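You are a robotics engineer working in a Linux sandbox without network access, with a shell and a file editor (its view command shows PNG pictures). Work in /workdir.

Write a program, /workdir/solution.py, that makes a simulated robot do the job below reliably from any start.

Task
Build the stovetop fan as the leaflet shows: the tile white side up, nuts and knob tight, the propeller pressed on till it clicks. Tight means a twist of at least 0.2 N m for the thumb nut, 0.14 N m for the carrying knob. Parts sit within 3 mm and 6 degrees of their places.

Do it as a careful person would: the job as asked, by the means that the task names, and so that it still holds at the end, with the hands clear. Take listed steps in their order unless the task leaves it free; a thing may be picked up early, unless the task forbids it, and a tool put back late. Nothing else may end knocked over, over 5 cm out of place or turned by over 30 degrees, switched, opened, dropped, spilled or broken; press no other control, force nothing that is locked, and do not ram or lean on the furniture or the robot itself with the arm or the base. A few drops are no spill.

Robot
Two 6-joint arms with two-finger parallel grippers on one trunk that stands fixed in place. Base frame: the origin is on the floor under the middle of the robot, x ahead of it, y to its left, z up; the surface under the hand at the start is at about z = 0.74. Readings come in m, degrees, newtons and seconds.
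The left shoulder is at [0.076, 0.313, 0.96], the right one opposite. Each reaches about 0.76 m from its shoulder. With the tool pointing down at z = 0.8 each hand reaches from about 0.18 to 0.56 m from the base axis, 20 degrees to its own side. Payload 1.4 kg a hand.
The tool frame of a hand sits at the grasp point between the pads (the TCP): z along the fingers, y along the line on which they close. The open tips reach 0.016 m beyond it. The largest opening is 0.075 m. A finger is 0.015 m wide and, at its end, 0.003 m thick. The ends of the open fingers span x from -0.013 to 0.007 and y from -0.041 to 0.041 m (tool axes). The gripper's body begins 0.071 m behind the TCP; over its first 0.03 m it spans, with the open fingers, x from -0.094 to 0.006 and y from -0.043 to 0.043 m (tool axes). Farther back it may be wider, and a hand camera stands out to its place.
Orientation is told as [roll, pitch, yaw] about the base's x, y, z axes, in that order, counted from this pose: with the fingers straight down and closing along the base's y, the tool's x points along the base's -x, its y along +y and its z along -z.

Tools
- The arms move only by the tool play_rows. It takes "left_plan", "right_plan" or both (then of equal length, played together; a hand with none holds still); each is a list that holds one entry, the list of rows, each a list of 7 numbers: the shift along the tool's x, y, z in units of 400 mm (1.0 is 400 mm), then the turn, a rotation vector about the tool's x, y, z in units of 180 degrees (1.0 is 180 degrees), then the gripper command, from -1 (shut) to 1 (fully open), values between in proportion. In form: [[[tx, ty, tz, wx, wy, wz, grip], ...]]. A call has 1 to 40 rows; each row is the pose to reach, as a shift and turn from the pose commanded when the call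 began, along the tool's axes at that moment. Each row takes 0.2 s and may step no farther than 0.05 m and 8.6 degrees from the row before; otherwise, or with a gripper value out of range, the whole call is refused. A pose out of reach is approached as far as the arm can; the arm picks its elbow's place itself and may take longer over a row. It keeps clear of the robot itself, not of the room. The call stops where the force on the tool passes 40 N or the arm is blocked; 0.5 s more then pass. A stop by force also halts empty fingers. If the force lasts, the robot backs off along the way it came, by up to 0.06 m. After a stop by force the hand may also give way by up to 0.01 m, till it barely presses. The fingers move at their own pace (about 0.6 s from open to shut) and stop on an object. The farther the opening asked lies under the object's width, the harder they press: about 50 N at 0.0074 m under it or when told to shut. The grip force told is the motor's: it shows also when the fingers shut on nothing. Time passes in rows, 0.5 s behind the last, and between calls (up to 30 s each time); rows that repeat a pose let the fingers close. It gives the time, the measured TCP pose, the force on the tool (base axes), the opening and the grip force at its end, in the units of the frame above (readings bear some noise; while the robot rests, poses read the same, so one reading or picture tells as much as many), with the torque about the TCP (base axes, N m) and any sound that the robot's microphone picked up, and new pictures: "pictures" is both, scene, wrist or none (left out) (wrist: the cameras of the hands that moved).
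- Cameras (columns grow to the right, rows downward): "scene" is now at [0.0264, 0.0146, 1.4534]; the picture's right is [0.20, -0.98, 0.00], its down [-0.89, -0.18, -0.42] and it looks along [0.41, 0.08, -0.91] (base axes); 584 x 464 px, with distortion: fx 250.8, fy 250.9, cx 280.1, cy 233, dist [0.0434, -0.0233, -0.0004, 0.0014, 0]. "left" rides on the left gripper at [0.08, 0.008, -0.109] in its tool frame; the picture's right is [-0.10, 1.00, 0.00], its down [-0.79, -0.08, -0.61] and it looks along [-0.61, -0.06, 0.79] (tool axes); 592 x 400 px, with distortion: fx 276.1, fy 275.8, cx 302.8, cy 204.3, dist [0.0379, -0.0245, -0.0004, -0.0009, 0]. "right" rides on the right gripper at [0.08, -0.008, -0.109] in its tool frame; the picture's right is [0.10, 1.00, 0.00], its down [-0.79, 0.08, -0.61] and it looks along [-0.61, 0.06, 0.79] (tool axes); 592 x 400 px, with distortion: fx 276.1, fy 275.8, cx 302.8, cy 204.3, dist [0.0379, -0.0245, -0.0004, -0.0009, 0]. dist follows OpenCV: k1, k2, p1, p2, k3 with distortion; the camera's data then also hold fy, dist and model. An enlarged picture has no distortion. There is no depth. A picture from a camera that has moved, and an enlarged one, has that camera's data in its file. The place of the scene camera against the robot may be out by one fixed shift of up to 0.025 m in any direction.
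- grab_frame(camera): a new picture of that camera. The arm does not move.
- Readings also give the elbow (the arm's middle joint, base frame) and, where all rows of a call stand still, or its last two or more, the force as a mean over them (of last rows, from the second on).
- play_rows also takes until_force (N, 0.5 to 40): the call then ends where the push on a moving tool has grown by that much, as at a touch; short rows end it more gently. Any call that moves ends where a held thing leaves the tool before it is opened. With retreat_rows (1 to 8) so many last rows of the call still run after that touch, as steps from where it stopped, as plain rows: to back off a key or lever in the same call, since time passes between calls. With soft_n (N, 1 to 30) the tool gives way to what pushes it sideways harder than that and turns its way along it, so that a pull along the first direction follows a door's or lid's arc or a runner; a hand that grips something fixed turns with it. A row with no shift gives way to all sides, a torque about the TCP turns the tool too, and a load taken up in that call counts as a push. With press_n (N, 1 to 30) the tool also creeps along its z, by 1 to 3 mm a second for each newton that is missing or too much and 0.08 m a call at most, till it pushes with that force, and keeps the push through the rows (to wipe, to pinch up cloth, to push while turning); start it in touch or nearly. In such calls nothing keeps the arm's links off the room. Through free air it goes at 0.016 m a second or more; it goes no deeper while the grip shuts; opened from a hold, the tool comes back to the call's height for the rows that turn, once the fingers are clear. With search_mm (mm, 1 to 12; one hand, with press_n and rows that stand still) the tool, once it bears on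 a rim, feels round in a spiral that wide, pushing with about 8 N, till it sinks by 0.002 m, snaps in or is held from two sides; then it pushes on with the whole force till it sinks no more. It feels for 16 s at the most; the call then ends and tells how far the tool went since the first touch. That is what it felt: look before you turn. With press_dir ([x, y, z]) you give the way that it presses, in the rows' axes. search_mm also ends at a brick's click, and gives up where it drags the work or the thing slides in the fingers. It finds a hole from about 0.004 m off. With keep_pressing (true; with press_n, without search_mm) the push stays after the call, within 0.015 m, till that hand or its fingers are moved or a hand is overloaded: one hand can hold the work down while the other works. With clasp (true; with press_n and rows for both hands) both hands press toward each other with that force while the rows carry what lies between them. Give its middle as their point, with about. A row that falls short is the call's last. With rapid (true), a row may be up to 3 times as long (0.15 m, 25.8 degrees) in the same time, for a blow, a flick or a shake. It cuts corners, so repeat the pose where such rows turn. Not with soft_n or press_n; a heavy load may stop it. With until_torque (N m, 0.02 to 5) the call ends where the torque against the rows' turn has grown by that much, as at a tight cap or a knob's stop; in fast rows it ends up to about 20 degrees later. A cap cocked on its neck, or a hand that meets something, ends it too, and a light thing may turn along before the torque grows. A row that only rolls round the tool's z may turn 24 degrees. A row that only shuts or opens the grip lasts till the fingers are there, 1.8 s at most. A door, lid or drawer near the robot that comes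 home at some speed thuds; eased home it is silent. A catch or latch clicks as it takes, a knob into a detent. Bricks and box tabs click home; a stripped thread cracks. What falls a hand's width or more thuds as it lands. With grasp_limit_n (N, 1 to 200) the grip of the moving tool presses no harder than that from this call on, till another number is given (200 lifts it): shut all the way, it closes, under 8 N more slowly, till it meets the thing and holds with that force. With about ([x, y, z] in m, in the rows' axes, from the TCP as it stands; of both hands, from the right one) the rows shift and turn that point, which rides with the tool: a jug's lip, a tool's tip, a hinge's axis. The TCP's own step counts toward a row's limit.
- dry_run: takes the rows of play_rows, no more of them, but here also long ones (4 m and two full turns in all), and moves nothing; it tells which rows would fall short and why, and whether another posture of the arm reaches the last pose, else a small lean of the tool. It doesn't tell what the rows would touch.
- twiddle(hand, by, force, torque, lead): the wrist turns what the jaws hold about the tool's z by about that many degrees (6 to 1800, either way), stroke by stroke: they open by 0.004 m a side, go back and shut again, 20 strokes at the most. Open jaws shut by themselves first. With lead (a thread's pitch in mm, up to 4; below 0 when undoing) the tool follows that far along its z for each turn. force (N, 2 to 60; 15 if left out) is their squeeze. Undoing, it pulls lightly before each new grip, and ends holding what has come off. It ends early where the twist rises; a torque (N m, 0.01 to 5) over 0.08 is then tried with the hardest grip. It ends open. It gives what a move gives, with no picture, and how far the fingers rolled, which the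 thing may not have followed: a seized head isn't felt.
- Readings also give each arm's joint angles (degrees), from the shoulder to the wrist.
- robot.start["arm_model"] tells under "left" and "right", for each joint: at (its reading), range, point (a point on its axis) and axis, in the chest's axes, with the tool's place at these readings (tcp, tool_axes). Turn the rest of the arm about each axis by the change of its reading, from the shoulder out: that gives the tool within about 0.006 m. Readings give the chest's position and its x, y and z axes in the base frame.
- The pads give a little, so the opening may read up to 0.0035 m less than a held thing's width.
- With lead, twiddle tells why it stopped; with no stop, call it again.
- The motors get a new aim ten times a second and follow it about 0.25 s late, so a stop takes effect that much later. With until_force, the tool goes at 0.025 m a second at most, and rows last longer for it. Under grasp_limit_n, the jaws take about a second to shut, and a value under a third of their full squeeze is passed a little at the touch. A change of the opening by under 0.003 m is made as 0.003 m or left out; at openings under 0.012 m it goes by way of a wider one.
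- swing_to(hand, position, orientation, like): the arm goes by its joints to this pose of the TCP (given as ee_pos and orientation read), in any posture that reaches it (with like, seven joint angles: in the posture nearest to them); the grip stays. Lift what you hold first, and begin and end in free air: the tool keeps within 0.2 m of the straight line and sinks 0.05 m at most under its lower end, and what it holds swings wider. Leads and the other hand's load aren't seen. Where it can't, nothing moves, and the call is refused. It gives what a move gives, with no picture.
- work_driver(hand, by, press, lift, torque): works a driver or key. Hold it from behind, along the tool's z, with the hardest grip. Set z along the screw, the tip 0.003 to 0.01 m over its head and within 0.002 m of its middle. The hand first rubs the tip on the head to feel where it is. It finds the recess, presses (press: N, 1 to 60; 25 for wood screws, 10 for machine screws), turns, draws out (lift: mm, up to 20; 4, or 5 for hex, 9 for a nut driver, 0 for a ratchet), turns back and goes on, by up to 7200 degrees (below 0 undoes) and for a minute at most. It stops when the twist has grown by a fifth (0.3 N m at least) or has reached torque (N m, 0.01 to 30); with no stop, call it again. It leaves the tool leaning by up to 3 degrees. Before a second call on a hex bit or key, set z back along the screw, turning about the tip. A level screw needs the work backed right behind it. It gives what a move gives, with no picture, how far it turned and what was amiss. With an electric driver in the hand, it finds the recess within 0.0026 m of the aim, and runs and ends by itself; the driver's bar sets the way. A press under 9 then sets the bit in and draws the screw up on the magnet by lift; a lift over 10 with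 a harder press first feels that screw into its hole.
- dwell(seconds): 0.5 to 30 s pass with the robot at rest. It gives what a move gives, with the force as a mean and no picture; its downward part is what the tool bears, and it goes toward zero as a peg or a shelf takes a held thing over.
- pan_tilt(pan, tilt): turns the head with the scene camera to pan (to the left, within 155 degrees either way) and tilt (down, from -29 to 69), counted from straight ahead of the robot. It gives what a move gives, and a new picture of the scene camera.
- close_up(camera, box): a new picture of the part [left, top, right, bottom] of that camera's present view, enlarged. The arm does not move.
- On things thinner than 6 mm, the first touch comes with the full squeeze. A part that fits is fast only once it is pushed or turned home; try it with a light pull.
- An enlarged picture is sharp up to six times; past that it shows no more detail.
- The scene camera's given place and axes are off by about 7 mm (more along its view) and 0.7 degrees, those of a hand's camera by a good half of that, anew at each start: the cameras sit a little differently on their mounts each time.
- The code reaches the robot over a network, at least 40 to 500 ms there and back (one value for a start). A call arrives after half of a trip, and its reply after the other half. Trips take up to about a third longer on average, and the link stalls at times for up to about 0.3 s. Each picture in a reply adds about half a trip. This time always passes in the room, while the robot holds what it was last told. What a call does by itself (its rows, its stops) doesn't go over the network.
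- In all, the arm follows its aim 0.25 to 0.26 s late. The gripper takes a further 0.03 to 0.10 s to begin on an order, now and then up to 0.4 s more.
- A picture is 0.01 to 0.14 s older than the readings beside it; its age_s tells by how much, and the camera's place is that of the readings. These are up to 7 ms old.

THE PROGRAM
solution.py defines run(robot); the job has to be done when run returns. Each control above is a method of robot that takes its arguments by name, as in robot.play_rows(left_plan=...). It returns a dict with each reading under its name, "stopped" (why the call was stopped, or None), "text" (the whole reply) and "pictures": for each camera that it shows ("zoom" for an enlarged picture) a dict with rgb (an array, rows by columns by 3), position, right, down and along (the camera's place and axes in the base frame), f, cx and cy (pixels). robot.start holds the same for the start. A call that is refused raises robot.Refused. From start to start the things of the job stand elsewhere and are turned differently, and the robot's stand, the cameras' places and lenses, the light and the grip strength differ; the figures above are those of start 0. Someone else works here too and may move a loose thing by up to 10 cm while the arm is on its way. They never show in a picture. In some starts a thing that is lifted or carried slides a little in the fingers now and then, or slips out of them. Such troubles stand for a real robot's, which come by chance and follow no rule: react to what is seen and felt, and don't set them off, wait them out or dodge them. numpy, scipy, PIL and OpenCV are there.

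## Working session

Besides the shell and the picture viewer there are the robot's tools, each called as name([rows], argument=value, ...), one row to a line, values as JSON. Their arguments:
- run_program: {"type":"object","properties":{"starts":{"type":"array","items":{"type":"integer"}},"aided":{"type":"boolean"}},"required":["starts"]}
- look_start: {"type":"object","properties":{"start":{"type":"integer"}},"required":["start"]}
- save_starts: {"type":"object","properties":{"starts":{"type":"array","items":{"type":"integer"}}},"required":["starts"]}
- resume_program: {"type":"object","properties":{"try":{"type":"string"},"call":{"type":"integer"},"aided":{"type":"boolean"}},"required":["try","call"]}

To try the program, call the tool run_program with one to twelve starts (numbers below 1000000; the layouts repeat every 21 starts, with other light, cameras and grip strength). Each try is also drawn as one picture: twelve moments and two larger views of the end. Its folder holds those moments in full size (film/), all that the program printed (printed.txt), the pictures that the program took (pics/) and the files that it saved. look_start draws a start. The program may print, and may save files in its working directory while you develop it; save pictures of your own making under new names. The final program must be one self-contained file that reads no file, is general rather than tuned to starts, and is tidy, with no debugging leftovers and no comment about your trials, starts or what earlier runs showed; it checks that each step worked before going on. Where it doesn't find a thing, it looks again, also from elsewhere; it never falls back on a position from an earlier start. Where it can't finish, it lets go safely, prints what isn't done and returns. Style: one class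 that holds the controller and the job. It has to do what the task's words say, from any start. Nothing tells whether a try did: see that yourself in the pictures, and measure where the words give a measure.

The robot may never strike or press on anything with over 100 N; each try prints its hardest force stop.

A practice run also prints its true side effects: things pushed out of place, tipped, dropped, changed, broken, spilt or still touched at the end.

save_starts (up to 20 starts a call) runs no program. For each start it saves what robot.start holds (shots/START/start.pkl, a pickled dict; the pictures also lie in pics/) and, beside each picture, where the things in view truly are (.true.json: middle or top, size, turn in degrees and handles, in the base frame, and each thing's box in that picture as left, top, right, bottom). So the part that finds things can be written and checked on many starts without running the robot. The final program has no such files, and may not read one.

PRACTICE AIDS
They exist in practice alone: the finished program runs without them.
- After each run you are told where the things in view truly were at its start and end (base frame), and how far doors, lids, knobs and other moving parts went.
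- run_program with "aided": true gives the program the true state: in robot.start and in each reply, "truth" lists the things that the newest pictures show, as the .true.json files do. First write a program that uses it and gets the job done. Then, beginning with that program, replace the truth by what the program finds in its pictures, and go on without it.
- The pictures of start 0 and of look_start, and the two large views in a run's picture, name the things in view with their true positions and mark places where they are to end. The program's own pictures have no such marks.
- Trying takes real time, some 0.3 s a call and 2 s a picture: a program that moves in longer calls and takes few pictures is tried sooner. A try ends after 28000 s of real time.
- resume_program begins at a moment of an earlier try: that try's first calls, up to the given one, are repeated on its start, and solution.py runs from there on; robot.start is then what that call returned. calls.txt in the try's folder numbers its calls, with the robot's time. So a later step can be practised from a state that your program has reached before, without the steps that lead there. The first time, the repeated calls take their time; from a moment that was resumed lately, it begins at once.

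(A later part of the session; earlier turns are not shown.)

View /workdir/tmp/m.png

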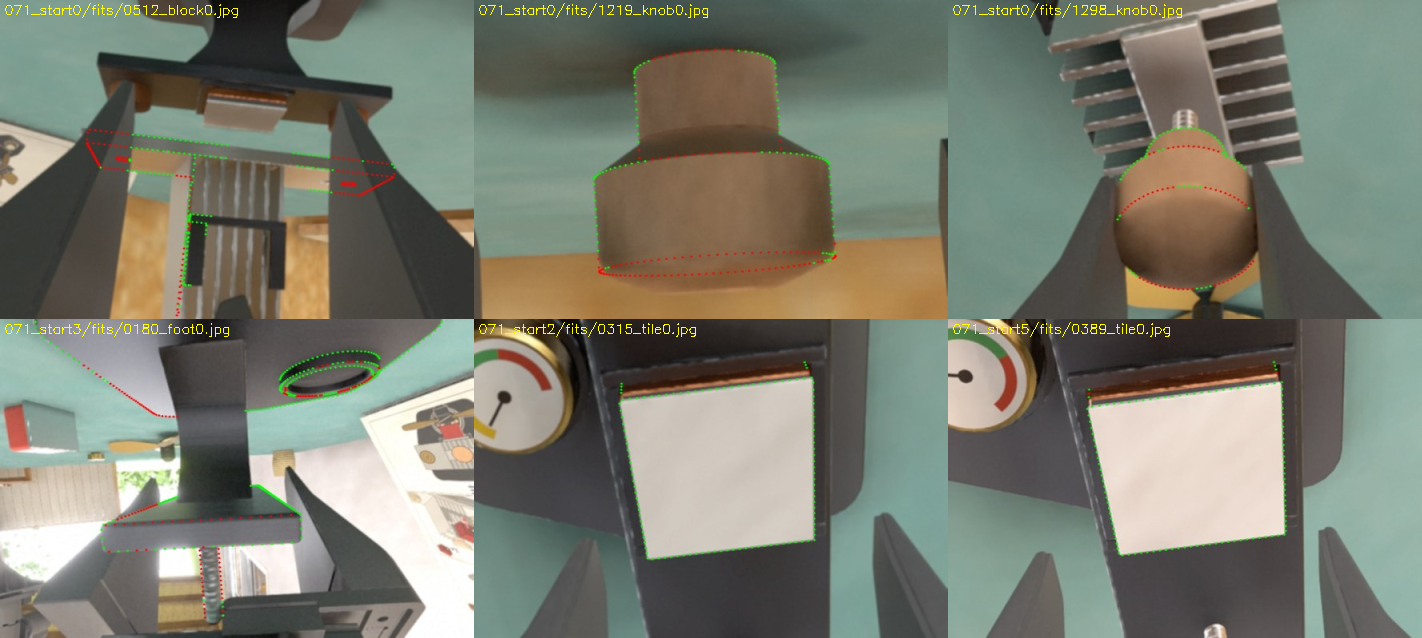

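```bash
cd /workdir && ls && wc -l src/*.py
```

```text
__pycache__
ba.py
ba2.py
ba3.py
ba_f.py
built.py
cal1.py
cal2.py
dev_a.py
dev_b.py
dev_c.py
dev_data.py
dev_nut.py
dev_servo.py
devlib.py
ed.py
feas.py
fl.py
kin.py
lg
mk.sh
mock.py
mock2.py
models2.py
models_cal.py
mont.py
off.py
pics
plot.py
runs
shots
site_eval.py
solution.py
src
src_v1
src_v2
src_v3
src_v4
src_v5
st.py
start0
t.py
t2.py
tmp
views.py
    82 src/a_geometry.py
   142 src/b_shapes.py
   148 src/c_parts.py
   228 src/d_vision.py
    76 src/e_arms.py
   105 src/f_gripper.py
   239 src/k_motion.py
   229 src/l_looking.py
   259 src/m_handling.py
   229 src/n_fitting.py
    91 src/o_a_screwing.py
    99 src/o_z_pressing.py
   119 src/p_job.py
  2046 total
```

```bash
cd /workdir && cat src/a_geometry.py src/b_shapes.py src/c_parts.py
```

```text
"""Builds the stovetop fan. Lengths are in mm, angles in degrees, poses are 4 x 4 matrices."""
import functools
import itertools
from collections import namedtuple
from types import SimpleNamespace

import cv2
import numpy as np
from scipy.optimize import least_squares
from scipy.spatial import ConvexHull
from scipy.spatial.distance import cdist
from scipy.spatial.transform import Rotation

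TABLE = 740.0
X, Y, Z = np.eye(3)


# ---------------------------------------------------------------- poses

def shift(x=0.0, y=0.0, z=0.0):
    pose = np.eye(4)
    pose[:3, 3] = x, y, z
    return pose


def turn(axis, degrees):
    return from_twist(np.r_[0, 0, 0, np.asarray(axis, float) * degrees])


def from_twist(twist):
    """The pose that a shift and a rotation vector stand for."""
    pose = shift(*twist[:3])
    pose[:3, :3] = cv2.Rodrigues(np.radians(twist[3:]))[0]
    return pose


def to_twist(pose):
    return np.r_[pose[:3, 3], Rotation.from_matrix(pose[:3, :3]).as_rotvec(degrees=True)]


def inv(pose):
    return np.linalg.inv(pose)


def apply(pose, points):
    return np.asarray(points, float) @ pose[:3, :3].T + pose[:3, 3]


def unit(vectors):
    vectors = np.asarray(vectors, float)
    return vectors / (np.linalg.norm(vectors, axis=-1, keepdims=True) + 1e-12)


def wrap(degrees, period=360.0):
    return (degrees + period / 2) % period - period / 2


def heading(vector):
    return float(np.degrees(np.arctan2(vector[1], vector[0])))


def angle_between(a, b):
    return float(np.degrees(np.arccos(np.clip(unit(a) @ unit(b), -1, 1))))


def align(a, b):
    """The smallest rotation that takes direction a to direction b."""
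    return turn(unit(np.cross(a, b)), angle_between(a, b))


def standing(x, y, yaw, z=TABLE):
    return shift(x, y, z) @ turn(Z, yaw)


def upright(pose, z=None):
    """The pose without its tilt."""
    return standing(*pose[:2, 3], heading(pose[:3, 0]), pose[2, 3] if z is None else z)


def blend(a, b, share):
    """The pose that lies the given share of the way from a to b."""
    return a @ from_twist(to_twist(inv(a) @ b) * share)
# ---------------------------------------------------------------- shapes
# A shape holds convex solids (as planes, for what hides what) and points on its edges. Each edge
# point has a tangent, the normals of its two faces, a weight, the share of that weight which is
# left when both faces show, and a colour cue: the weights on log R, G and B whose sum is greater
# inside the outline than outside.

ANY, DARK, LIGHT, WARM = (0, 0, 0), (-.3, -.4, -.3), (1, -.3, -.3), (1, -.5, -.5)
EDGE_FIELDS = ("point", "tangent", "face1", "face2", "crease", "weight", "cue")


def circle(radius, x=0.0, y=0.0):
    angles = np.radians(np.arange(0, 360, 4))
    return np.c_[x + radius * np.cos(angles), y + radius * np.sin(angles)]


def rectangle(x0, x1, y0, y1):
    return np.array([[x0, y0], [x1, y0], [x1, y1], [x0, y1]], float)


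def rounded(corners, radius):
    """A convex counter-clockwise outline with its corners rounded off."""
    corners, points = np.asarray(corners, float), []
    for before, corner, after in zip(np.roll(corners, 1, 0), corners, np.roll(corners, -1, 0)):
        a, b = unit(corner - before), unit(after - corner)
        bend = np.radians(wrap(heading(b) - heading(a)))
        centre = corner - a * radius * np.tan(bend / 2) + radius * np.array([-a[1], a[0]])
        angles = np.radians(heading(a) - 90) + np.linspace(0, bend, 7)
        points += list(centre + radius * np.c_[np.cos(angles), np.sin(angles)])
    return np.array(points)


def edge_points(point, tangent, face1, face2, weight, cue, crease=.4):
    count = len(point)
    values = (point, tangent, face1, face2, crease, weight, cue)
    widths = (3, 3, 3, 3, 0, 0, 3)
    shape = {name: np.broadcast_to(np.asarray(value, float), (count, 3) if width else (count,))
             for name, value, width in zip(EDGE_FIELDS, values, widths)}
    return dict(shape, solids=[])


NOTHING = edge_points(np.zeros((0, 3)), X, X, X, 0, ANY)


def outline_sides(outline):
    sides = np.roll(outline, -1, 0) - outline
    along = np.c_[unit(sides), np.zeros(len(sides))]
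    return np.linalg.norm(sides, axis=1), along, np.cross(along, Z)


def rim(outline, z, step, weight=1.0, cue=ANY, up=1, hole=False, crease=.4):
    """The edge where an outline's wall meets a flat face that looks up or down."""
    lengths, along, outward = outline_sides(outline)
    ends = np.cumsum(lengths)
    count = max(6, int(ends[-1] / step + .37))
    way = (np.arange(count) + .5) * ends[-1] / count
    k = np.searchsorted(ends, way)
    point = np.c_[outline[k], np.full(count, z)] + along[k] * (way - ends[k] + lengths[k])[:, None]
    return edge_points(point, along[k], up * Z, outward[k] * (-1 if hole else 1), weight, cue, crease)


def solid(outline, z0, z1):
    """A convex prism that hides things but has no edges to look for."""
    coarse = outline[::max(1, len(outline) // 14)]
    outward = outline_sides(coarse)[2]
    planes = np.c_[outward, -np.sum(outward[:, :2] * coarse, 1)]
    return dict(NOTHING, solids=[np.r_[planes, [[0, 0, 1, -z1], [0, 0, -1, z0]]]])


def prism(outline, z0, z1, step, top=1.0, bottom=1.0, sides=1.0, cue=ANY):
    """A convex prism; top, bottom and sides tell how much these edges count."""
    parts = [solid(outline, z0, z1)]
    if top:
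        parts.append(rim(outline, z1, step, top, cue))
    if bottom:
        parts.append(rim(outline, z0, step, bottom, cue, up=-1))
    if sides:
        outward = outline_sides(outline)[2]
        count = max(1, int((z1 - z0) / step + .37))
        heights = z0 + (np.arange(count) + .5) * (z1 - z0) / count
        k = np.repeat(np.arange(len(outline)), count)
        face1, face2 = outward[k - 1], outward[k]
        parts.append(edge_points(np.c_[outline[k], np.tile(heights, len(outline))], Z, face1, face2,
                                 sides, cue, crease=.4 * (np.sum(face1 * face2, 1) < .85)))
    return union(*parts)


def lathe(profile, step, cue):
    """A turned shape from its profile: radius, height, and how much that edge counts as an outline and
    as a crease. The profile runs from the underside outward and up."""
    profile, ring = np.array(profile, float), circle(1)
    out = np.c_[ring, np.zeros(len(ring))]
    slopes = unit(np.diff(np.r_[[[0, profile[0, 1]]], profile[:, :2], [[0, profile[-1, 1]]]], axis=0))
    faces = [out * up - Z * outward for outward, up in slopes]
    parts = []
    for (radius, z, weight, crease), below, above in zip(profile, faces, faces[1:]):
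        k = np.linspace(0, len(ring), min(len(ring), int(6.3 * radius / step)), endpoint=False).astype(int)
        if weight:
            parts.append(edge_points(out[k] * radius + Z * z, np.cross(Z, out[k]), below[k], above[k], weight, cue, crease))
    for a, b in zip(profile, profile[1:]):
        if abs(a[0] - b[0]) < .01:
            parts.append(prism(circle(a[0]), a[1], b[1], step, 0, 0, min(a[2], b[2]), cue))
        elif b[1] - a[1] > .3:
            parts.append(hull(np.r_[out[::6] * a[0] + Z * a[1], out[::6] * b[0] + Z * b[1]]))
    return union(*parts)


def hull(corners):
    """The convex solid round some corners."""
    return dict(NOTHING, solids=[np.unique(ConvexHull(corners).equations.round(6), axis=0)])


def rounded_box(halves, radius, step, cue):
    parts = []
    for k in range(3):
        a, b, c = np.roll(halves, -k)
        edges = prism(rounded(rectangle(-a, a, -b, b), radius), radius - c, c - radius, step, 0, 0, cue=cue)
        parts.append(moved(edges, turn(unit([1, 1, 1]), 120 * k)))
    return union(*parts)


def union(*shapes):
    merged = {name: np.concatenate([shape[name] for shape in shapes]) for name in EDGE_FIELDS}
    return dict(merged, solids=[planes for shape in shapes for planes in shape["solids"]])


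def moved(shape, pose):
    turned = {name: shape[name] @ pose[:3, :3].T for name in ("tangent", "face1", "face2")}
    return dict(shape, **turned, point=apply(pose, shape["point"]),
                solids=[planes @ inv(pose) for planes in shape["solids"]])


def hidden(points, eye, solids, margin):
    """Which points lie behind one of the solids, each grown by the margin."""
    result = np.zeros(len(points), bool)
    for planes in solids:
        start = points @ planes[:, :3].T + planes[:, 3] - margin
        rate = (eye - points) @ planes[:, :3].T
        crossing = -start / np.where(np.abs(rate) < 1e-9, 1e-9, rate)
        enter = np.where(rate < 0, crossing, 0).max(1)
        leave = np.where(rate >= 0, crossing, 1).min(1)
        result |= np.maximum(enter, 0) < np.minimum(leave, 1)
    return result
# ---------------------------------------------------------------- the parts
# Each part's origin is on its underside; the front of the fan is -y.

def square(half):
    return rectangle(-half, half, -half, half)


def foot_shape():
    base = rounded([(64.9, 49.8), (-64.9, 49.8), (-64.9, -30.2), (-40, -86.9), (40, -86.9), (64.9, -30.2)], 13.7)
    ring = union(rim(circle(23.1), 7.7, 2, .6, up=-1), rim(circle(23.1), 11.9, 2, .6, crease=1),
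                 rim(circle(20.5), 12.6, 2, .6, hole=True, crease=1))
    return union(prism(base, 0, 7.3, 3, cue=DARK), solid(rectangle(-24, 24, -15, 15), 8, 66),
                 solid(rectangle(-38, 38, -15, 15), 8, 16), solid(rectangle(-36, 36, -15, 15), 56, 66),
                 prism(rectangle(-74.7, 74.7, -25.6, 25.6), 66.3, 73.4, 2.5, cue=DARK),
                 *[prism(circle(3, x), 73.4, 102, 1.5, top=0, bottom=0, cue=LIGHT) for x in (-60, 60)],
                 rim(square(23.7), 76, 3, .3), rim(square(23.7), 73.4, 3, .3, up=-1), rim(square(20.7), 76, 3, .3, hole=True),
                 moved(ring, shift(y=-58)))


def block_shape():
    fins = [rim(rectangle(x - 1.2, x + 1.2, -25.9, 25.9), 87.7, 3, .5) for x in np.linspace(-22.7, 22.7, 7)]
    lips = [prism(rectangle(x - 3.8, x + 3.8, -32.7, -29.8), 39.5, 67.6, 2, bottom=0, cue=DARK) for x in (-19.4, 19.4)]
    walls = [solid(rectangle(x - 2, x + 2, -29.9, -25.9), 39.5, 65.6) for x in (-21.4, 21.4)]
    return union(prism(rectangle(-75, 75, -26, 26), 0, 6.4, 2.5, bottom=.3, sides=.3),
                 *[rim(circle(3.5, x), 6.4, 1.2, hole=True) for x in (-60, 60)],
                 prism(rectangle(-23.9, 23.9, -25.9, 25.9), 6.4, 87.4, 3, top=0, bottom=0, sides=.4), *fins,
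                 prism(rectangle(-23.8, 23.8, -9, 9), 87.7, 91.4, 2, bottom=0, sides=0),
                 prism(circle(2.9), 91.4, 100, 1.5, top=0, bottom=0, sides=.4), *lips, *walls,
                 prism(rectangle(-23.4, 23.4, -32.6, -25.9), 36, 39.5, 2, cue=DARK))


def pocket_evidence(block, pose, picture, blockers):
    """Above zero if the picture shows the block's pocket where this pose has it, below zero if it does not."""
    pose = fit_pose(block, pose, [picture], leeway([3, 3, 3, 1, 1, 2]), blockers, 1.5)[0]
    edges = visible_edges(block, pose, picture, blockers)
    edges["offset"], edges["merit"] = edge_candidates(picture, edges, 4)
    trust = match_edges(edges, edges["pixel"], np.hypot(.6, .15 * edges["scale"]))[1]
    telling = (edges["point"][:, 1] < -26.5) & (np.abs(block["tangent"][edges["index"], 2]) < .5)
    return (trust - .37) @ (edges["weight"] * telling)


def motor_shape():
    shaft = union(prism(circle(1.9), 29, 42.7, 1, top=.3, bottom=0, sides=.3), rim(circle(5), 29, 1, .5))
    return union(prism(rectangle(-18.9, 18.9, -3, 0), .5, 29.5, 1.2, top=.6, bottom=0, sides=.15),
                 moved(rounded_box([14.8, 12, 15], 2.5, 1.2, WARM), shift(0, -15, 15)),
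                 moved(shaft, shift(z=15) @ turn(X, 90)))


def propeller_shape():
    side = np.c_[[10, 25, 40, 52, 64, 74, 78, 79.2], [5.5, 10.8, 16.5, 19.2, 17.9, 15.5, 10.1, 5]]
    blade = prism(np.r_[side * [1, -1], side[::-1]], -.5, .5, 3, sides=0, cue=WARM)
    blade = moved(dict(blade, crease=0 * blade["crease"]), shift(z=7.4) @ turn(X, 17.6))
    return union(*[moved(blade, turn(Z, angle)) for angle in (0, 90, 180, 270)],
                 prism(circle(10.4), 0, 25.5, 1, top=0, bottom=.3, cue=DARK),
                 rim(circle(10.4), 25.5, 1, cue=DARK, crease=0), rim(circle(6.5), 29.3, 1, .5, cue=DARK, crease=0))


def kind(shape, colour, spread, size, middle, period, width, grip, floor, azimuths=range(0, 360, 15), pad=(0, 0, 11),
         slack=(2.5, 4), widest=None, weight=0):
    """A kind of part. It shows as a patch of that colour and size round its middle, and looks the
    same after a turn by its period (0: any turn). It is that wide where it is gripped (or widest,
    if the fingers meet a flange), with the tool's point pad at its point grip, the finger tips above
    its floor, from one of the azimuths. It counts as seated if it is shifted and tilted by less
    than the slack."""
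    gripped = np.linalg.norm(shape["point"][:, :2] - grip[:2], axis=1) < width / 2 + 1
    return SimpleNamespace(shape=shape, colour=colour, spread=spread, size=size, middle=np.array(middle, float),
                           period=period, width=width, grip=grip, floor=floor, azimuths=azimuths, pad=np.array(pad),
                           slack=slack, keyed=len(azimuths) <= 4, opening=min(75, width + 30),
                           widest=widest or width, weight=weight, top=shape["point"][gripped, 2].max(),
                           rest=np.eye(4), onto=None, white=colour == WHITE or None)


WHITE, BRASS = (.29, -.03, .5), (.52, .6, -.05)
KINDS = {
    "foot": kind(foot_shape(), (.33, -.04, -.85), (.15, .12, .3), 110, (0, -8, 40), 360,
                 51.4, (0, 0, 70), 50, (0, 180), (-4, 0, 3), weight=5.5),
    "propeller": kind(propeller_shape(), BRASS, (.15, .2, .45), 150, (0, 0, 8), 90, 20.8, (0, 0, 21), 13),
    "block": kind(block_shape(), (.36, .07, .05), (.15, .15, .3), 100, (0, 0, 35), 360,
                  49.8, (0, 0, 79), 70, (0, 90, 180, 270), (-2, 0, 7), weight=3),
    "motor": kind(motor_shape(), (1.07, .08, -.5), (.25, .15, .4), 34, (0, -14, 20), 360,
                  30, (0, -18, 15), 4, (90,), (0, 0, 10), widest=38),
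    "tile": kind(union(prism(square(20.1), 9.5, 10.2, 1.5, bottom=0, sides=0, cue=LIGHT),
                       prism(square(19.8), 0.3, 6.6, 1.5, top=0, cue=WARM), solid(square(19), 6, 9.5)),
                 WHITE, (.15, .12, .25), 40, (0, 0, 9), 90, 40, (0, 0, 7), 4.5, (0, 90, 180, 270), slack=(1.6, 2.5)),
    "thermometer": kind(union(lathe([(18.5, 0, .7, 0), (19, 1, 1, .5), (19, 12.7, 1, .7), (17.6, 14.25, 1, .7)], 1.5, WARM),
                              rim(circle(16.3), 14.5, 1.2, 1.5, cue=LIGHT, crease=.7)),
                        WHITE, (.18, .18, .25), 34, (0, 0, 14), 0, 38, (0, 0, 9), 3.7),
    "knob": kind(union(prism(circle(9), 0, 13.5, 1, top=0, cue=WARM), prism(circle(14.9), 13.5, 25.1, 1, cue=WARM)),
                 (.5, .25, .15), (.13, .13, .3), 32, (0, 0, 21), 0, 30, (0, 0, 18), 12, slack=(2.8, 9)),
    "spacer": kind(union(prism(circle(10.95), .3, 9.5, .9, cue=WARM), rim(circle(3.45), 9.5, .9, hole=True)),
                   (.78, .43, -.2), (.13, .15, .3), 22, (0, 0, 7), 0, 22, (0, 0, 7), 2),
    "nut": kind(union(prism(circle(13.35), 4, 12.9, 1, cue=WARM), rim(circle(3.1), 14, .7, hole=True),
                      prism(circle(7.55), 0, 2.5, 1, top=0, cue=WARM), rim(circle(3.4), 0, .7, hole=True, up=-1)),
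                BRASS, (.2, .27, .45), 27, (0, 0, 11), 0, 26.7, (0, 0, 8), 3, range(0, 360, 10), slack=(2.8, 9)),
}


def tipped(base, rest, onto=None, period=360):
    """A kind of part as it lies after a fall, turned by rest. Tipped by a quarter turn toward its x,
    it comes to lie as the kind onto, or else upright."""
    rest = shift(*-apply(rest, base.grip)[:2], -apply(rest, base.shape["point"])[:, 2].min()) @ rest
    shape = moved(base.shape, rest)
    middle = shape["point"].mean(0) * [period == 360, period == 360, 1.3]
    grip, azimuths = (-2 * X, (0, 180)) if period == 360 else (2 * Z, base.azimuths)
    fallen = kind(shape, (.55, .3, -.2), (.45, .5, .7), base.size, middle, period, base.width, apply(rest, base.grip) + grip,
                  2.5, azimuths, base.pad, widest=base.widest, weight=base.weight)
    fallen.rest, fallen.onto, fallen.white = rest, onto or base, False if base.white and period < 360 else None
    return fallen


def ways_to_lie(name):
    """A part upright, and as it may lie after a fall."""
    base, back = KINDS[name], turn(Y, -90)
    if name == "block":
        return [base, *[tipped(base, back @ turn(Z, yaw)) for yaw in (90, -90)]]
    if name == "motor":
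        flat = tipped(base, back @ turn(Z, 90))
        return [base, flat, tipped(base, turn(Y, -100) @ turn(Z, 90) @ flat.rest, flat)]
    if name in ("foot", "propeller"):
        return [base]
    on_edge = tipped(base, back)
    return [base, on_edge] + [tipped(base, back @ back, on_edge, base.period)] * (name != "spacer")


LYING = {name: ways_to_lie(name) for name in KINDS}
Way = namedtuple("Way", "side azimuth tilt")    # a way to grip a part


def grasp(kind, way):
    """The tool's pose in a part's frame when it grips the part."""
    pose = shift(*kind.grip) @ pointing(way.azimuth, way.tilt) @ shift(*-kind.pad)
    return shift(z=max(0, kind.floor - apply(pose, [[7, 0, 16], [-4.3, 0, 16]])[:, 2].min())) @ pose


def centred(in_hand, hold):
    """A part's pose in the hand once the pads have drawn it to their middle and square to them."""
    return from_twist(to_twist(in_hand @ hold) * [1, 0, 1, 0, 1, 0]) @ inv(hold)


def backed(tool):
    """The pose from which the tool comes to a grip."""
    return shift(z=20) @ tool @ shift(z=-20)


def is_seated(kind, error, travel=0):
    """Whether a part that is this far off its seat sits in it; it may be higher or lower by the travel."""
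    (x, y, z), (shifted, tilted) = error[:3, 3], kind.slack
    return np.linalg.norm([x, y, max(0, abs(z) - travel)]) < shifted and angle_between(error[:3, 2], Z) < tilted
```

```bash
cd /workdir && cat src/d_vision.py src/e_arms.py src/f_gripper.py
```

```text
# ---------------------------------------------------------------- seeing

def camera_pose(raw):
    pose = shift(*np.asarray(raw["position"]) * 1000)
    pose[:3, :3] = Rotation.from_matrix(np.array([raw["right"], raw["down"], raw["along"]], float).T).as_matrix()
    return pose


def make_picture(raw):
    """A picture without distortion, with its camera's pose."""
    rgb, f = np.ascontiguousarray(raw["rgb"]), raw["f"]
    if "dist" in raw:
        lens = np.array([[f, 0, raw["cx"]], [0, raw["fy"], raw["cy"]], [0, 0, 1]])
        ideal = np.array([[f, 0, raw["cx"]], [0, f, raw["cy"]], [0, 0, 1]])
        maps = cv2.initUndistortRectifyMap(lens, np.asarray(raw["dist"], float), None, ideal,
                                           rgb.shape[1::-1], cv2.CV_32FC1)
        rgb = cv2.remap(rgb, *maps, cv2.INTER_CUBIC, borderMode=cv2.BORDER_REPLICATE)
    return {"image": cv2.GaussianBlur(rgb.astype(np.float32), (0, 0), .8), "pose": camera_pose(raw), "f": f,
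            "centre": np.array([raw["cx"], raw["cy"]]), "size": np.array(rgb.shape[1::-1])}


def project(picture, points):
    local = apply(inv(picture["pose"]), points)
    depth = np.maximum(local[..., 2], 1.0)
    return picture["centre"] + picture["f"] * local[..., :2] / depth[..., None], depth


def sight_line(picture, pixel):
    local = np.r_[(np.asarray(pixel) - picture["centre"]) / picture["f"], 1]
    return unit(picture["pose"][:3, :3] @ local)


def is_white(picture, point):
    """Whether the level face round a point is white rather than brass or copper."""
    pixels = project(picture, point + np.pad(circle(6), ((0, 0), (0, 1))))[0][None].astype(np.float32)
    red, _, blue = np.median(cv2.remap(picture["image"], pixels, None, cv2.INTER_LINEAR)[0], 0)
    return red < 1.5 * blue


def visible_edges(shape, pose, picture, blockers=()):
    """The shape's edge points that the picture should show, with their outward image normals."""
    eye = apply(inv(pose), picture["pose"][:3, 3])
    view = unit(eye - shape["point"])
    facing1, facing2 = np.sum(view * shape["face1"], 1), np.sum(view * shape["face2"], 1)
    outline = (facing1 > 0) != (facing2 > 0)
    k = np.flatnonzero(outline | ((facing1 > 0) & (shape["crease"] > 0)))
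    world = apply(pose, shape["point"][k])
    pixel, depth = project(picture, world)
    keep = (depth > 20) & np.all((pixel > 3) & (pixel < picture["size"] - 4), 1)
    keep[keep] = ~hidden(shape["point"][k[keep]], eye, shape["solids"], -.2)
    keep[keep] = ~hidden(world[keep], picture["pose"][:3, 3], blockers, 1.0)
    k, world, pixel, depth = k[keep], world[keep], pixel[keep], depth[keep]
    along = project(picture, world + .1 * shape["tangent"][k] @ pose[:3, :3].T)[0] - pixel
    normal = unit(along[:, ::-1] * [1, -1])
    out = np.where(outline[k, None], shape["face1"][k] + shape["face2"][k], shape["face2"][k])
    outward = project(picture, world + .1 * out @ pose[:3, :3].T)[0] - pixel
    normal *= np.where(np.sum(normal * outward, 1) < 0, -1, 1)[:, None]
    foreshortening = np.minimum(1, np.linalg.norm(along, axis=1) * depth / (.1 * picture["f"]))
    weight = shape["weight"][k] * foreshortening * np.where(outline[k], 1, shape["crease"][k])
    return {"index": k, "point": shape["point"][k], "pixel": pixel, "normal": normal,
            "scale": picture["f"] / depth, "weight": weight, "outline": outline[k],
            "cue": shape["cue"][k] * outline[k, None]}


def edge_candidates(picture, edges, reach):
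    """The strongest colour steps within reach (pixels) across each edge point: offsets and merits."""
    offsets = np.arange(-int(reach) - 2, int(reach) + 3, dtype=float)
    normal, profile = edges["normal"], 0
    for aside in (-3, -1.5, 0, 1.5, 3):
        spots = (edges["pixel"] + aside * normal[:, ::-1] * [1, -1])[:, None] + offsets[:, None] * normal[:, None]
        profile = profile + cv2.remap(picture["image"], spots.astype(np.float32), None, cv2.INTER_LINEAR,
                                      borderMode=cv2.BORDER_REPLICATE) / 5
    step = np.linalg.norm(profile[:, 2:] - profile[:, :-2], axis=2)
    logs = np.log(profile + 12)
    against = np.einsum("nkc,nc->nk", logs[:, 2:] - logs[:, :-2], edges["cue"])[:, 1:-1] > .004
    left, middle, right = step[:, :-2], step[:, 1:-1], step[:, 2:]
    contrast = middle / (profile[:, 2:-2].mean(2) + 40)
    merit = contrast ** 2 / (contrast ** 2 + .07 ** 2) * (1 + np.minimum(contrast, 1)) / 2
    merit *= (middle >= left) & (middle > right) & ~against
    where = offsets[2:-2] + np.clip(.5 * (right - left) / np.maximum(2 * middle - left - right, 1e-6), -.5, .5)
    best = np.argsort(-merit, 1)[:, :4]
    return np.take_along_axis(where, best, 1), np.take_along_axis(merit, best, 1)


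def match_edges(edges, pixel, spread):
    """How far across each edge its likely candidate lies, and how sure that is."""
    gaps = edges["offset"] - np.sum((pixel - edges["pixel"]) * edges["normal"], 1)[:, None]
    odds = edges["merit"] ** 1.5 * np.exp(-.5 * (gaps / spread[:, None]) ** 2)
    total = odds.sum(1)
    return np.sum(odds * gaps, 1) / (total + 1e-12), total / (total + .06)


def edge_jacobian(picture, pose, edges):
    """How the edge points move across their edges (pixels) with a twist of the pose."""
    to_camera = inv(picture["pose"]) @ pose
    local = apply(to_camera, edges["point"])
    normal = edges["normal"]
    pull = np.c_[normal, -np.sum(normal * local[:, :2], 1) / local[:, 2]] * (picture["f"] / local[:, 2:])
    pull = pull @ to_camera[:3, :3]
    return np.c_[pull, np.cross(edges["point"], pull) * np.pi / 180]


def leeway(spreads, frame=np.eye(4)):
    """The stiffness that holds a fit at its expected pose: the spreads tell how far a frame that
    rides on the shape may shift and turn along its own axes."""
    axes = frame[:3, :3].T
    lever = axes @ np.cross(np.eye(3), frame[:3, 3]).T * np.pi / 180
    scaled = np.block([[axes, lever], [np.zeros((3, 3)), axes]]) / np.asarray(spreads, float)[:, None]
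    return scaled.T @ scaled


def fit_pose(shape, pose, pictures, stiffness, blockers=(), reach=3.0, expected=None):
    """Draws the shape's edges onto those in the pictures. Gives the pose and the share of edges found."""
    expected = pose if expected is None else expected
    quality = 0.0
    for spread in (reach / 2, reach / 4, reach / 8, 0, 0):
        seen = []
        for picture in pictures:
            edges = visible_edges(shape, pose, picture, blockers)
            if len(edges["index"]) >= 6:
                edges["spread"] = np.hypot(.6, max(spread, .15) * edges["scale"])
                edges["offset"], edges["merit"] = edge_candidates(picture, edges, 2 + 2.2 * edges["spread"].max())
                seen.append((picture, edges))
        if not seen:
            return pose, 0.0
        for _ in range(4):
            matrix, vector = stiffness.copy(), stiffness @ to_twist(inv(pose) @ expected)
            found = total = 0.0
            for picture, edges in seen:
                gap, trust = match_edges(edges, project(picture, apply(pose, edges["point"]))[0], edges["spread"])
                jacobian = edge_jacobian(picture, pose, edges)
                weight = .4 * trust * edges["weight"] / edges["spread"] ** 2
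                matrix += jacobian.T @ (jacobian * weight[:, None])
                vector += jacobian.T @ (gap * weight)
                found += trust @ edges["weight"]
                total += edges["weight"].sum()
            pose = pose @ from_twist(np.linalg.solve(matrix, vector))
            quality = found / (total + 3)
    return pose, quality


def slide_scores(shape, pose, picture, blockers, reach):
    """How well the shape's edges meet the picture's for shifts across the view of up to reach."""
    edges = visible_edges(shape, pose, picture, blockers)
    if len(edges["index"]) < 6:
        return []
    keep = np.unique(np.linspace(0, len(edges["index"]) - 1, 160).astype(int))
    edges = {name: value[keep] for name, value in edges.items()}
    scale = np.median(edges["scale"])
    stride = int(np.clip(round(reach * scale / 14), 2, 6))
    if ("slopes", stride) not in picture:
        logs = np.log(cv2.GaussianBlur(picture["image"], (0, 0), .55 * stride) + 25) * stride ** .7
        picture["slopes", stride] = np.stack([np.gradient(logs, axis=1), np.gradient(logs, axis=0)], 2)
    count = int(reach * scale / stride) + 1
    line = np.arange(-count, count + 1) * stride
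    spots = np.rint(edges["pixel"]).astype(int)
    columns = np.clip(spots[:, 0, None, None] + line[None, None, :], 0, picture["size"][0] - 1)
    rows = np.clip(spots[:, 1, None, None] + line[None, :, None], 0, picture["size"][1] - 1)
    slopes = picture["slopes", stride][rows, columns]
    normal = edges["normal"].astype(np.float32)[:, None, None, :, None]
    across = (slopes * normal).sum(3)
    along = (slopes * normal[:, :, :, ::-1] * np.float32([[1], [-1]])).sum(3)
    strength = np.maximum(0, np.linalg.norm(across, axis=3) - 1.5 * np.linalg.norm(along, axis=3))
    strength *= np.einsum("nrcj,nj->nrc", across, edges["cue"]) < .003
    scores = np.tensordot(edges["weight"], strength / (strength + .05), 1) / (edges["weight"].sum() + 3)
    peaks = np.argwhere(scores >= cv2.dilate(scores, np.ones((3, 3))))
    peaks = sorted(peaks, key=lambda peak: -scores[tuple(peak)])[:3]
    axes = picture["pose"][:3, :2]
    return [(scores[r, c], shift(*axes @ line[[c, r]] / scale) @ pose) for r, c in peaks]


def search_pose(shape, guesses, pictures, stiffness, blockers=(), reach=10.0, tries=4, level=None):
    """Finds the shape near one of the guessed poses: gives its pose and the share of edges found.
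    With a level, the shape is expected at that height."""
    starts = [start for guess in guesses for start in slide_scores(shape, guess, pictures[0], blockers, reach)]
    starts.sort(key=lambda start: -start[0])
    fits = []
    for _, pose in starts[:tries]:
        if level is not None:
            ray = pose[:3, 3] - pictures[0]["pose"][:3, 3]
            pose = shift(*ray * (level - pose[2, 3]) / min(ray[2], -1)) @ pose
        fits.append(fit_pose(shape, pose, pictures, stiffness, blockers))
    return max(fits, key=lambda fit: fit[1], default=(guesses[0], 0.0))


# ---------------------------------------------------------------- the table seen from above

MAP_CORNER = np.array([880, 640])
MAP_POINTS = np.dstack([*(MAP_CORNER[:, None, None] - np.mgrid[:680, :1280]), np.full((680, 1280), TABLE + 10)])


def table_map(pictures):
    """The pictures as one map, a pixel a millimetre, of red over green, green over blue and
    brightness, each counted from the table's colour."""
    colours = np.zeros(MAP_POINTS.shape, np.float32)
    for picture in pictures:
        pixels = project(picture, MAP_POINTS)[0].astype(np.float32)
        inside = np.all((pixels > 1) & (pixels < picture["size"] - 2), 2)
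        colours[inside] = cv2.remap(picture["image"], pixels, None, cv2.INTER_LINEAR)[inside]
    logs = np.log(colours + 10)
    logs -= np.median(logs[200:, 200:-200][colours[200:, 200:-200].any(2)], 0)
    return np.dstack([logs[..., 0] - logs[..., 1], logs[..., 1] - logs[..., 2], logs[..., 1]])


def largest_patch(mask):
    """The convex outline, in pixels, of a mask's largest patch."""
    outlines = cv2.findContours(mask.astype(np.uint8), cv2.RETR_EXTERNAL, cv2.CHAIN_APPROX_SIMPLE)[0]
    return cv2.convexHull(max(outlines, key=cv2.contourArea))[:, 0] if outlines else np.zeros((1, 2), np.int32)


def colour_spots(chart, allowed, colour, spread, size, count):
    """The points of the map round which a patch of that size best shows the colour."""
    likeness = np.exp(-.5 * np.sum(((chart - colour) / spread) ** 2, 2)) * allowed * (chart[..., 0] > .12)
    score = cv2.GaussianBlur(likeness.astype(np.float32), (0, 0), size / 3)
    spots = []
    for _ in range(count):
        row, column = np.unravel_index(np.argmax(score), score.shape)
        if score[row, column] > .04:
            spots.append((MAP_POINTS[row, column], score[row, column]))
        cv2.circle(score, (int(column), int(row)), int(size), 0, -1)
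    return spots


def map_pixels(points, eye):
    """Where points show on the map that is made from pictures taken at the eye."""
    rays = points - eye
    flat = eye[:2] + rays[:, :2] * ((TABLE + 10 - eye[2]) / rays[:, 2:])
    return np.rint(MAP_CORNER - flat)[:, ::-1].astype(np.int32)
# ---------------------------------------------------------------- the arms

SIDES = {"left": 1, "right": -1}
LOWEST = np.array([-145, -85, 5, -84, 6, -112])
HIGHEST = np.array([170, 115, 170, 84, 174, 112])
SCATTER = np.array([.09, .3, .13, .13, .09, .1])    # how far from the intended angle each joint stops
STIFFNESS = np.radians([80, 80, 80, 10, 10, 10])    # N m for each degree that a joint is short of its command
DOWN = turn(Y, 180)
OPEN = 75.0


def shoulder(side):
    return np.array([60, 300 * SIDES[side], 960.0])


def links(side, q):
    """The poses of upper arm, forearm, wrist, hand and tool at these joint angles."""
    sign = SIDES[side]
    upper = shift(*shoulder(side)) @ turn(Z, -sign * q[0]) @ shift(20) @ turn(Y, q[1])
    fore = upper @ shift(z=264) @ turn(Y, q[2] - 90)
    wrist = fore @ shift(245, 0, 60) @ turn(Y, q[3])
    hand = wrist @ shift(74) @ turn(Z, sign * (q[4] - 90))
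    return upper, fore, wrist, hand, hand @ turn(X, -sign * q[5]) @ turn(Y, 90) @ shift(44, 0, 166.3)


def forward(side, q):
    return links(side, q)[-1]


def inverse(side, tool):
    """The joint angles for a pose of the tool; a pose too far away gives a straight elbow."""
    sign = SIDES[side]
    hand = apply(tool, [-44, 0, -166.3]) - shoulder(side)
    axes = turn(Z, -heading(hand)) @ tool
    pitch = heading([axes[0, 2], -axes[2, 2]])
    swing = np.degrees(np.arcsin(np.clip(axes[1, 2], -1, 1)))
    roll = heading((turn(Z, -swing) @ turn(Y, -pitch) @ axes)[1:3, 1])
    out = np.hypot(*hand[:2]) - 20 - 74 * np.cos(np.radians(pitch))
    up = hand[2] + 74 * np.sin(np.radians(pitch))
    upper, fore = 264, np.hypot(245, 60)
    bend = np.arccos(np.clip((out ** 2 + up ** 2 - upper ** 2 - fore ** 2) / (2 * upper * fore), -1, 1))
    lean = heading([up, out]) - heading([upper + fore * np.cos(bend), fore * np.sin(bend)])
    elbow = np.degrees(bend) + heading([245, 60])
    return np.array([-sign * heading(hand), lean, elbow, pitch - lean - elbow + 90, 90 + sign * swing, -sign * roll])


def joint_margin(q):
    """How many degrees the joints are from their limits; for the elbow, 2 mm of reach count as a degree."""
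    reach = 258 * (np.cos(np.radians(5.1)) - np.cos(np.radians(q[2] - 13.8) / 2))
    return min(np.min(q - LOWEST), np.min(HIGHEST - q), q[2] - 24, reach)


def play(q):
    """How far each joint trails its command, by friction; the wrist's grows with the weight on it."""
    return np.array([.43, 1.45, .9, .72 + .65 * abs(np.sin(np.radians(q[1:4].sum()))), .78, .82])


def within_limits(q):
    return np.clip(q, np.maximum(LOWEST, [-180, -180, 18, -180, 0, -180]), HIGHEST)


def pointing(azimuth, tilt, lean=0.0):
    """A tool that points down, tilted toward the azimuth, with its camera on the other side."""
    return turn(Z, azimuth) @ turn(Y, -tilt) @ turn(X, lean) @ DOWN


def read_pose(reply, side):
    pose = shift(*np.asarray(reply[side + "_ee_pos"]) * 1000)
    pose[:3, :3] = Rotation.from_euler("xyz", reply[side + "_orientation"], degrees=True).as_matrix()
    return pose @ DOWN


def jacobian(side, q, point):
    """How a point of the tool shifts and turns along the tool's axes for a degree of each joint."""
    back = inv(forward(side, q) @ shift(*point))
    return np.array([to_twist(back @ forward(side, q + step / 10) @ shift(*point)) * 10 for step in np.eye(6)]).T
# ---------------------------------------------------------------- the gripper

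FINGER = np.array([[16, -4.3, 2.8], [-11.2, -28.7, 7.6], [-30, -45.6, 15.4], [-40, -60, 19.7],
                   [-47, -90, 22.5], [-58, -90, 25]])    # along the tool's z: the far edge's x, the thickness
FLAT = 7.0    # the x of the fingers' flat side, which faces the camera
TIP = np.array([FLAT, 0, 16])
BODY = np.array([[-44, 0, -115, 54], [-44, 0, -160, 46], [30, 0, -125, 18], [55, 0, -122, 18], [85, 0, -115, 24],
                 *[[x, y, -80, 12] for x in (-88, -66, -44, -22, 0) for y in (-37, -12, 12, 37)]], float)


def both_fingers(shape, opening):
    one = moved(shape, shift(y=opening / 2))
    return union(one, moved(one, np.diag([1.0, -1, 1, 1])))


def finger_outline(opening):
    """The edges of the fingers that the hand's own camera sees."""
    def line(a, b, face1, face2, count, weight=1):
        return edge_points(np.linspace(a, b, count + 2)[1:-1], unit(np.subtract(b, a)), face1, face2, weight, DARK)

    tip, heel = (FLAT, 0, 16), (-4.3, 0, 16)
    outer = [(FLAT, 2.8, 16), (FLAT, 7.6, -11.2), (FLAT, 21.7, -45)]
    inner = [heel, (-18.4, .1, 0), (-45.6, 2, -30)]
    return both_fingers(union(line(tip, outer[0], X, Z, 3, 4), line(tip, heel, -Y, Z, 5),
                              *[line(a, b, X, Y, 18) for a, b in zip(outer, outer[1:])],
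                              *[line(a, b, -Y, -X, 16) for a, b in zip(inner, inner[1:])]), opening)


FINGER_SOLIDS = union(*[hull([(x, y, z) for z, far, thick in FINGER[k:k + 2] for x in (far, FLAT) for y in (0, thick)])
                        for k in range(len(FINGER) - 1)])


def gripper_shape(opening):
    return union(both_fingers(FINGER_SOLIDS, opening), solid(rectangle(-94, 6, -43, 43), -200, -71),
                 solid(rectangle(6, 100, -20, 20), -135, -112))


def finger_points():
    points = []
    for z in np.linspace(16, -58, 12):
        far, thick = (np.interp(-z, -FINGER[:, 0], FINGER[:, k]) for k in (1, 2))
        points += [(x, y, z, 0) for x in np.linspace(far, FLAT, int((FLAT - far) / 12) + 2) for y in (0, thick)]
    return np.array(points)


FINGER_POINTS = finger_points()


def gripper_balls(opening):
    """Balls (x, y, z, radius) that stand for the gripper where room is checked."""
    finger = FINGER_POINTS + [0, opening / 2, 0, 0]
    return np.r_[finger, finger * [1, -1, 1, 1], BODY]


def part_balls(shape, pose):
    points = apply(pose, shape["point"][::max(1, len(shape["point"]) // 150)])
    return np.c_[points, np.zeros(len(points))]


def arm_balls(side, q, tool_balls):
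    """The balls of the forearm, the wrist and the tool in the base frame."""
    _, fore, wrist, hand, tool = links(side, q)
    centres = [*apply(fore, [[x, 0, 60] for x in (90, 140, 190)]), wrist[:3, 3], hand[:3, 3]]
    return np.r_[np.c_[centres, np.full(5, 45)], np.c_[apply(tool, tool_balls[:, :3]), tool_balls[:, 3]]]


def pack(solids):
    """The solids' planes in one array, with the row at which each solid begins."""
    return np.concatenate(solids), np.cumsum([0] + [len(planes) for planes in solids[:-1]])


def clearance(balls, packed):
    planes, starts = packed
    distances = np.maximum.reduceat(planes[:, :3] @ balls[:, :3].T + planes[:, 3:], starts)
    return float(np.min(distances - balls[:, 3]))


def gap(balls, others):
    return float(np.min(cdist(balls[:, :3], others[:, :3]) - balls[:, 3:] - others[:, 3]))


TABLE_TOP = np.array([[0, 0, 1, -TABLE]])
TRUNK = union(solid(rectangle(-90, 176, -460, 460), TABLE, 864), solid(circle(25, -40), TABLE, 1600),
              *[solid(circle(55, *shoulder(side)[:2]), TABLE, 990) for side in SIDES])


def leaflet_solids(outline):
    """The room that the leaflet takes, from its outline on the map: it leans back from its near edge."""
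    corners = [(x + back, y, TABLE + up) for x, y in outline for back, up in ((0, 0), (50, 350))]
    return hull(np.array(corners))["solids"]


def steepest(kind, most):
    """The tilt, up to the most, at which the gripper's camera or body is about to meet the table."""
    balls = gripper_balls(kind.opening)
    for tilt in np.linspace(most, most / 2, 16):
        if np.min(apply(grasp(kind, Way(None, 0, tilt)), balls[:, :3])[:, 2] - balls[:, 3]) > 1.9:
            break
    return tilt


def tipping_ways(kind):
    """The grips from which a fallen part can be tipped over toward where the tool points."""
    return [Way(side, toward + 180 * (tilt < 0), tilt) for tilt in (steepest(kind, 50), steepest(kind, -42))
            for side in SIDES for toward in (kind.azimuths if kind.period < 360 else [0])]
```

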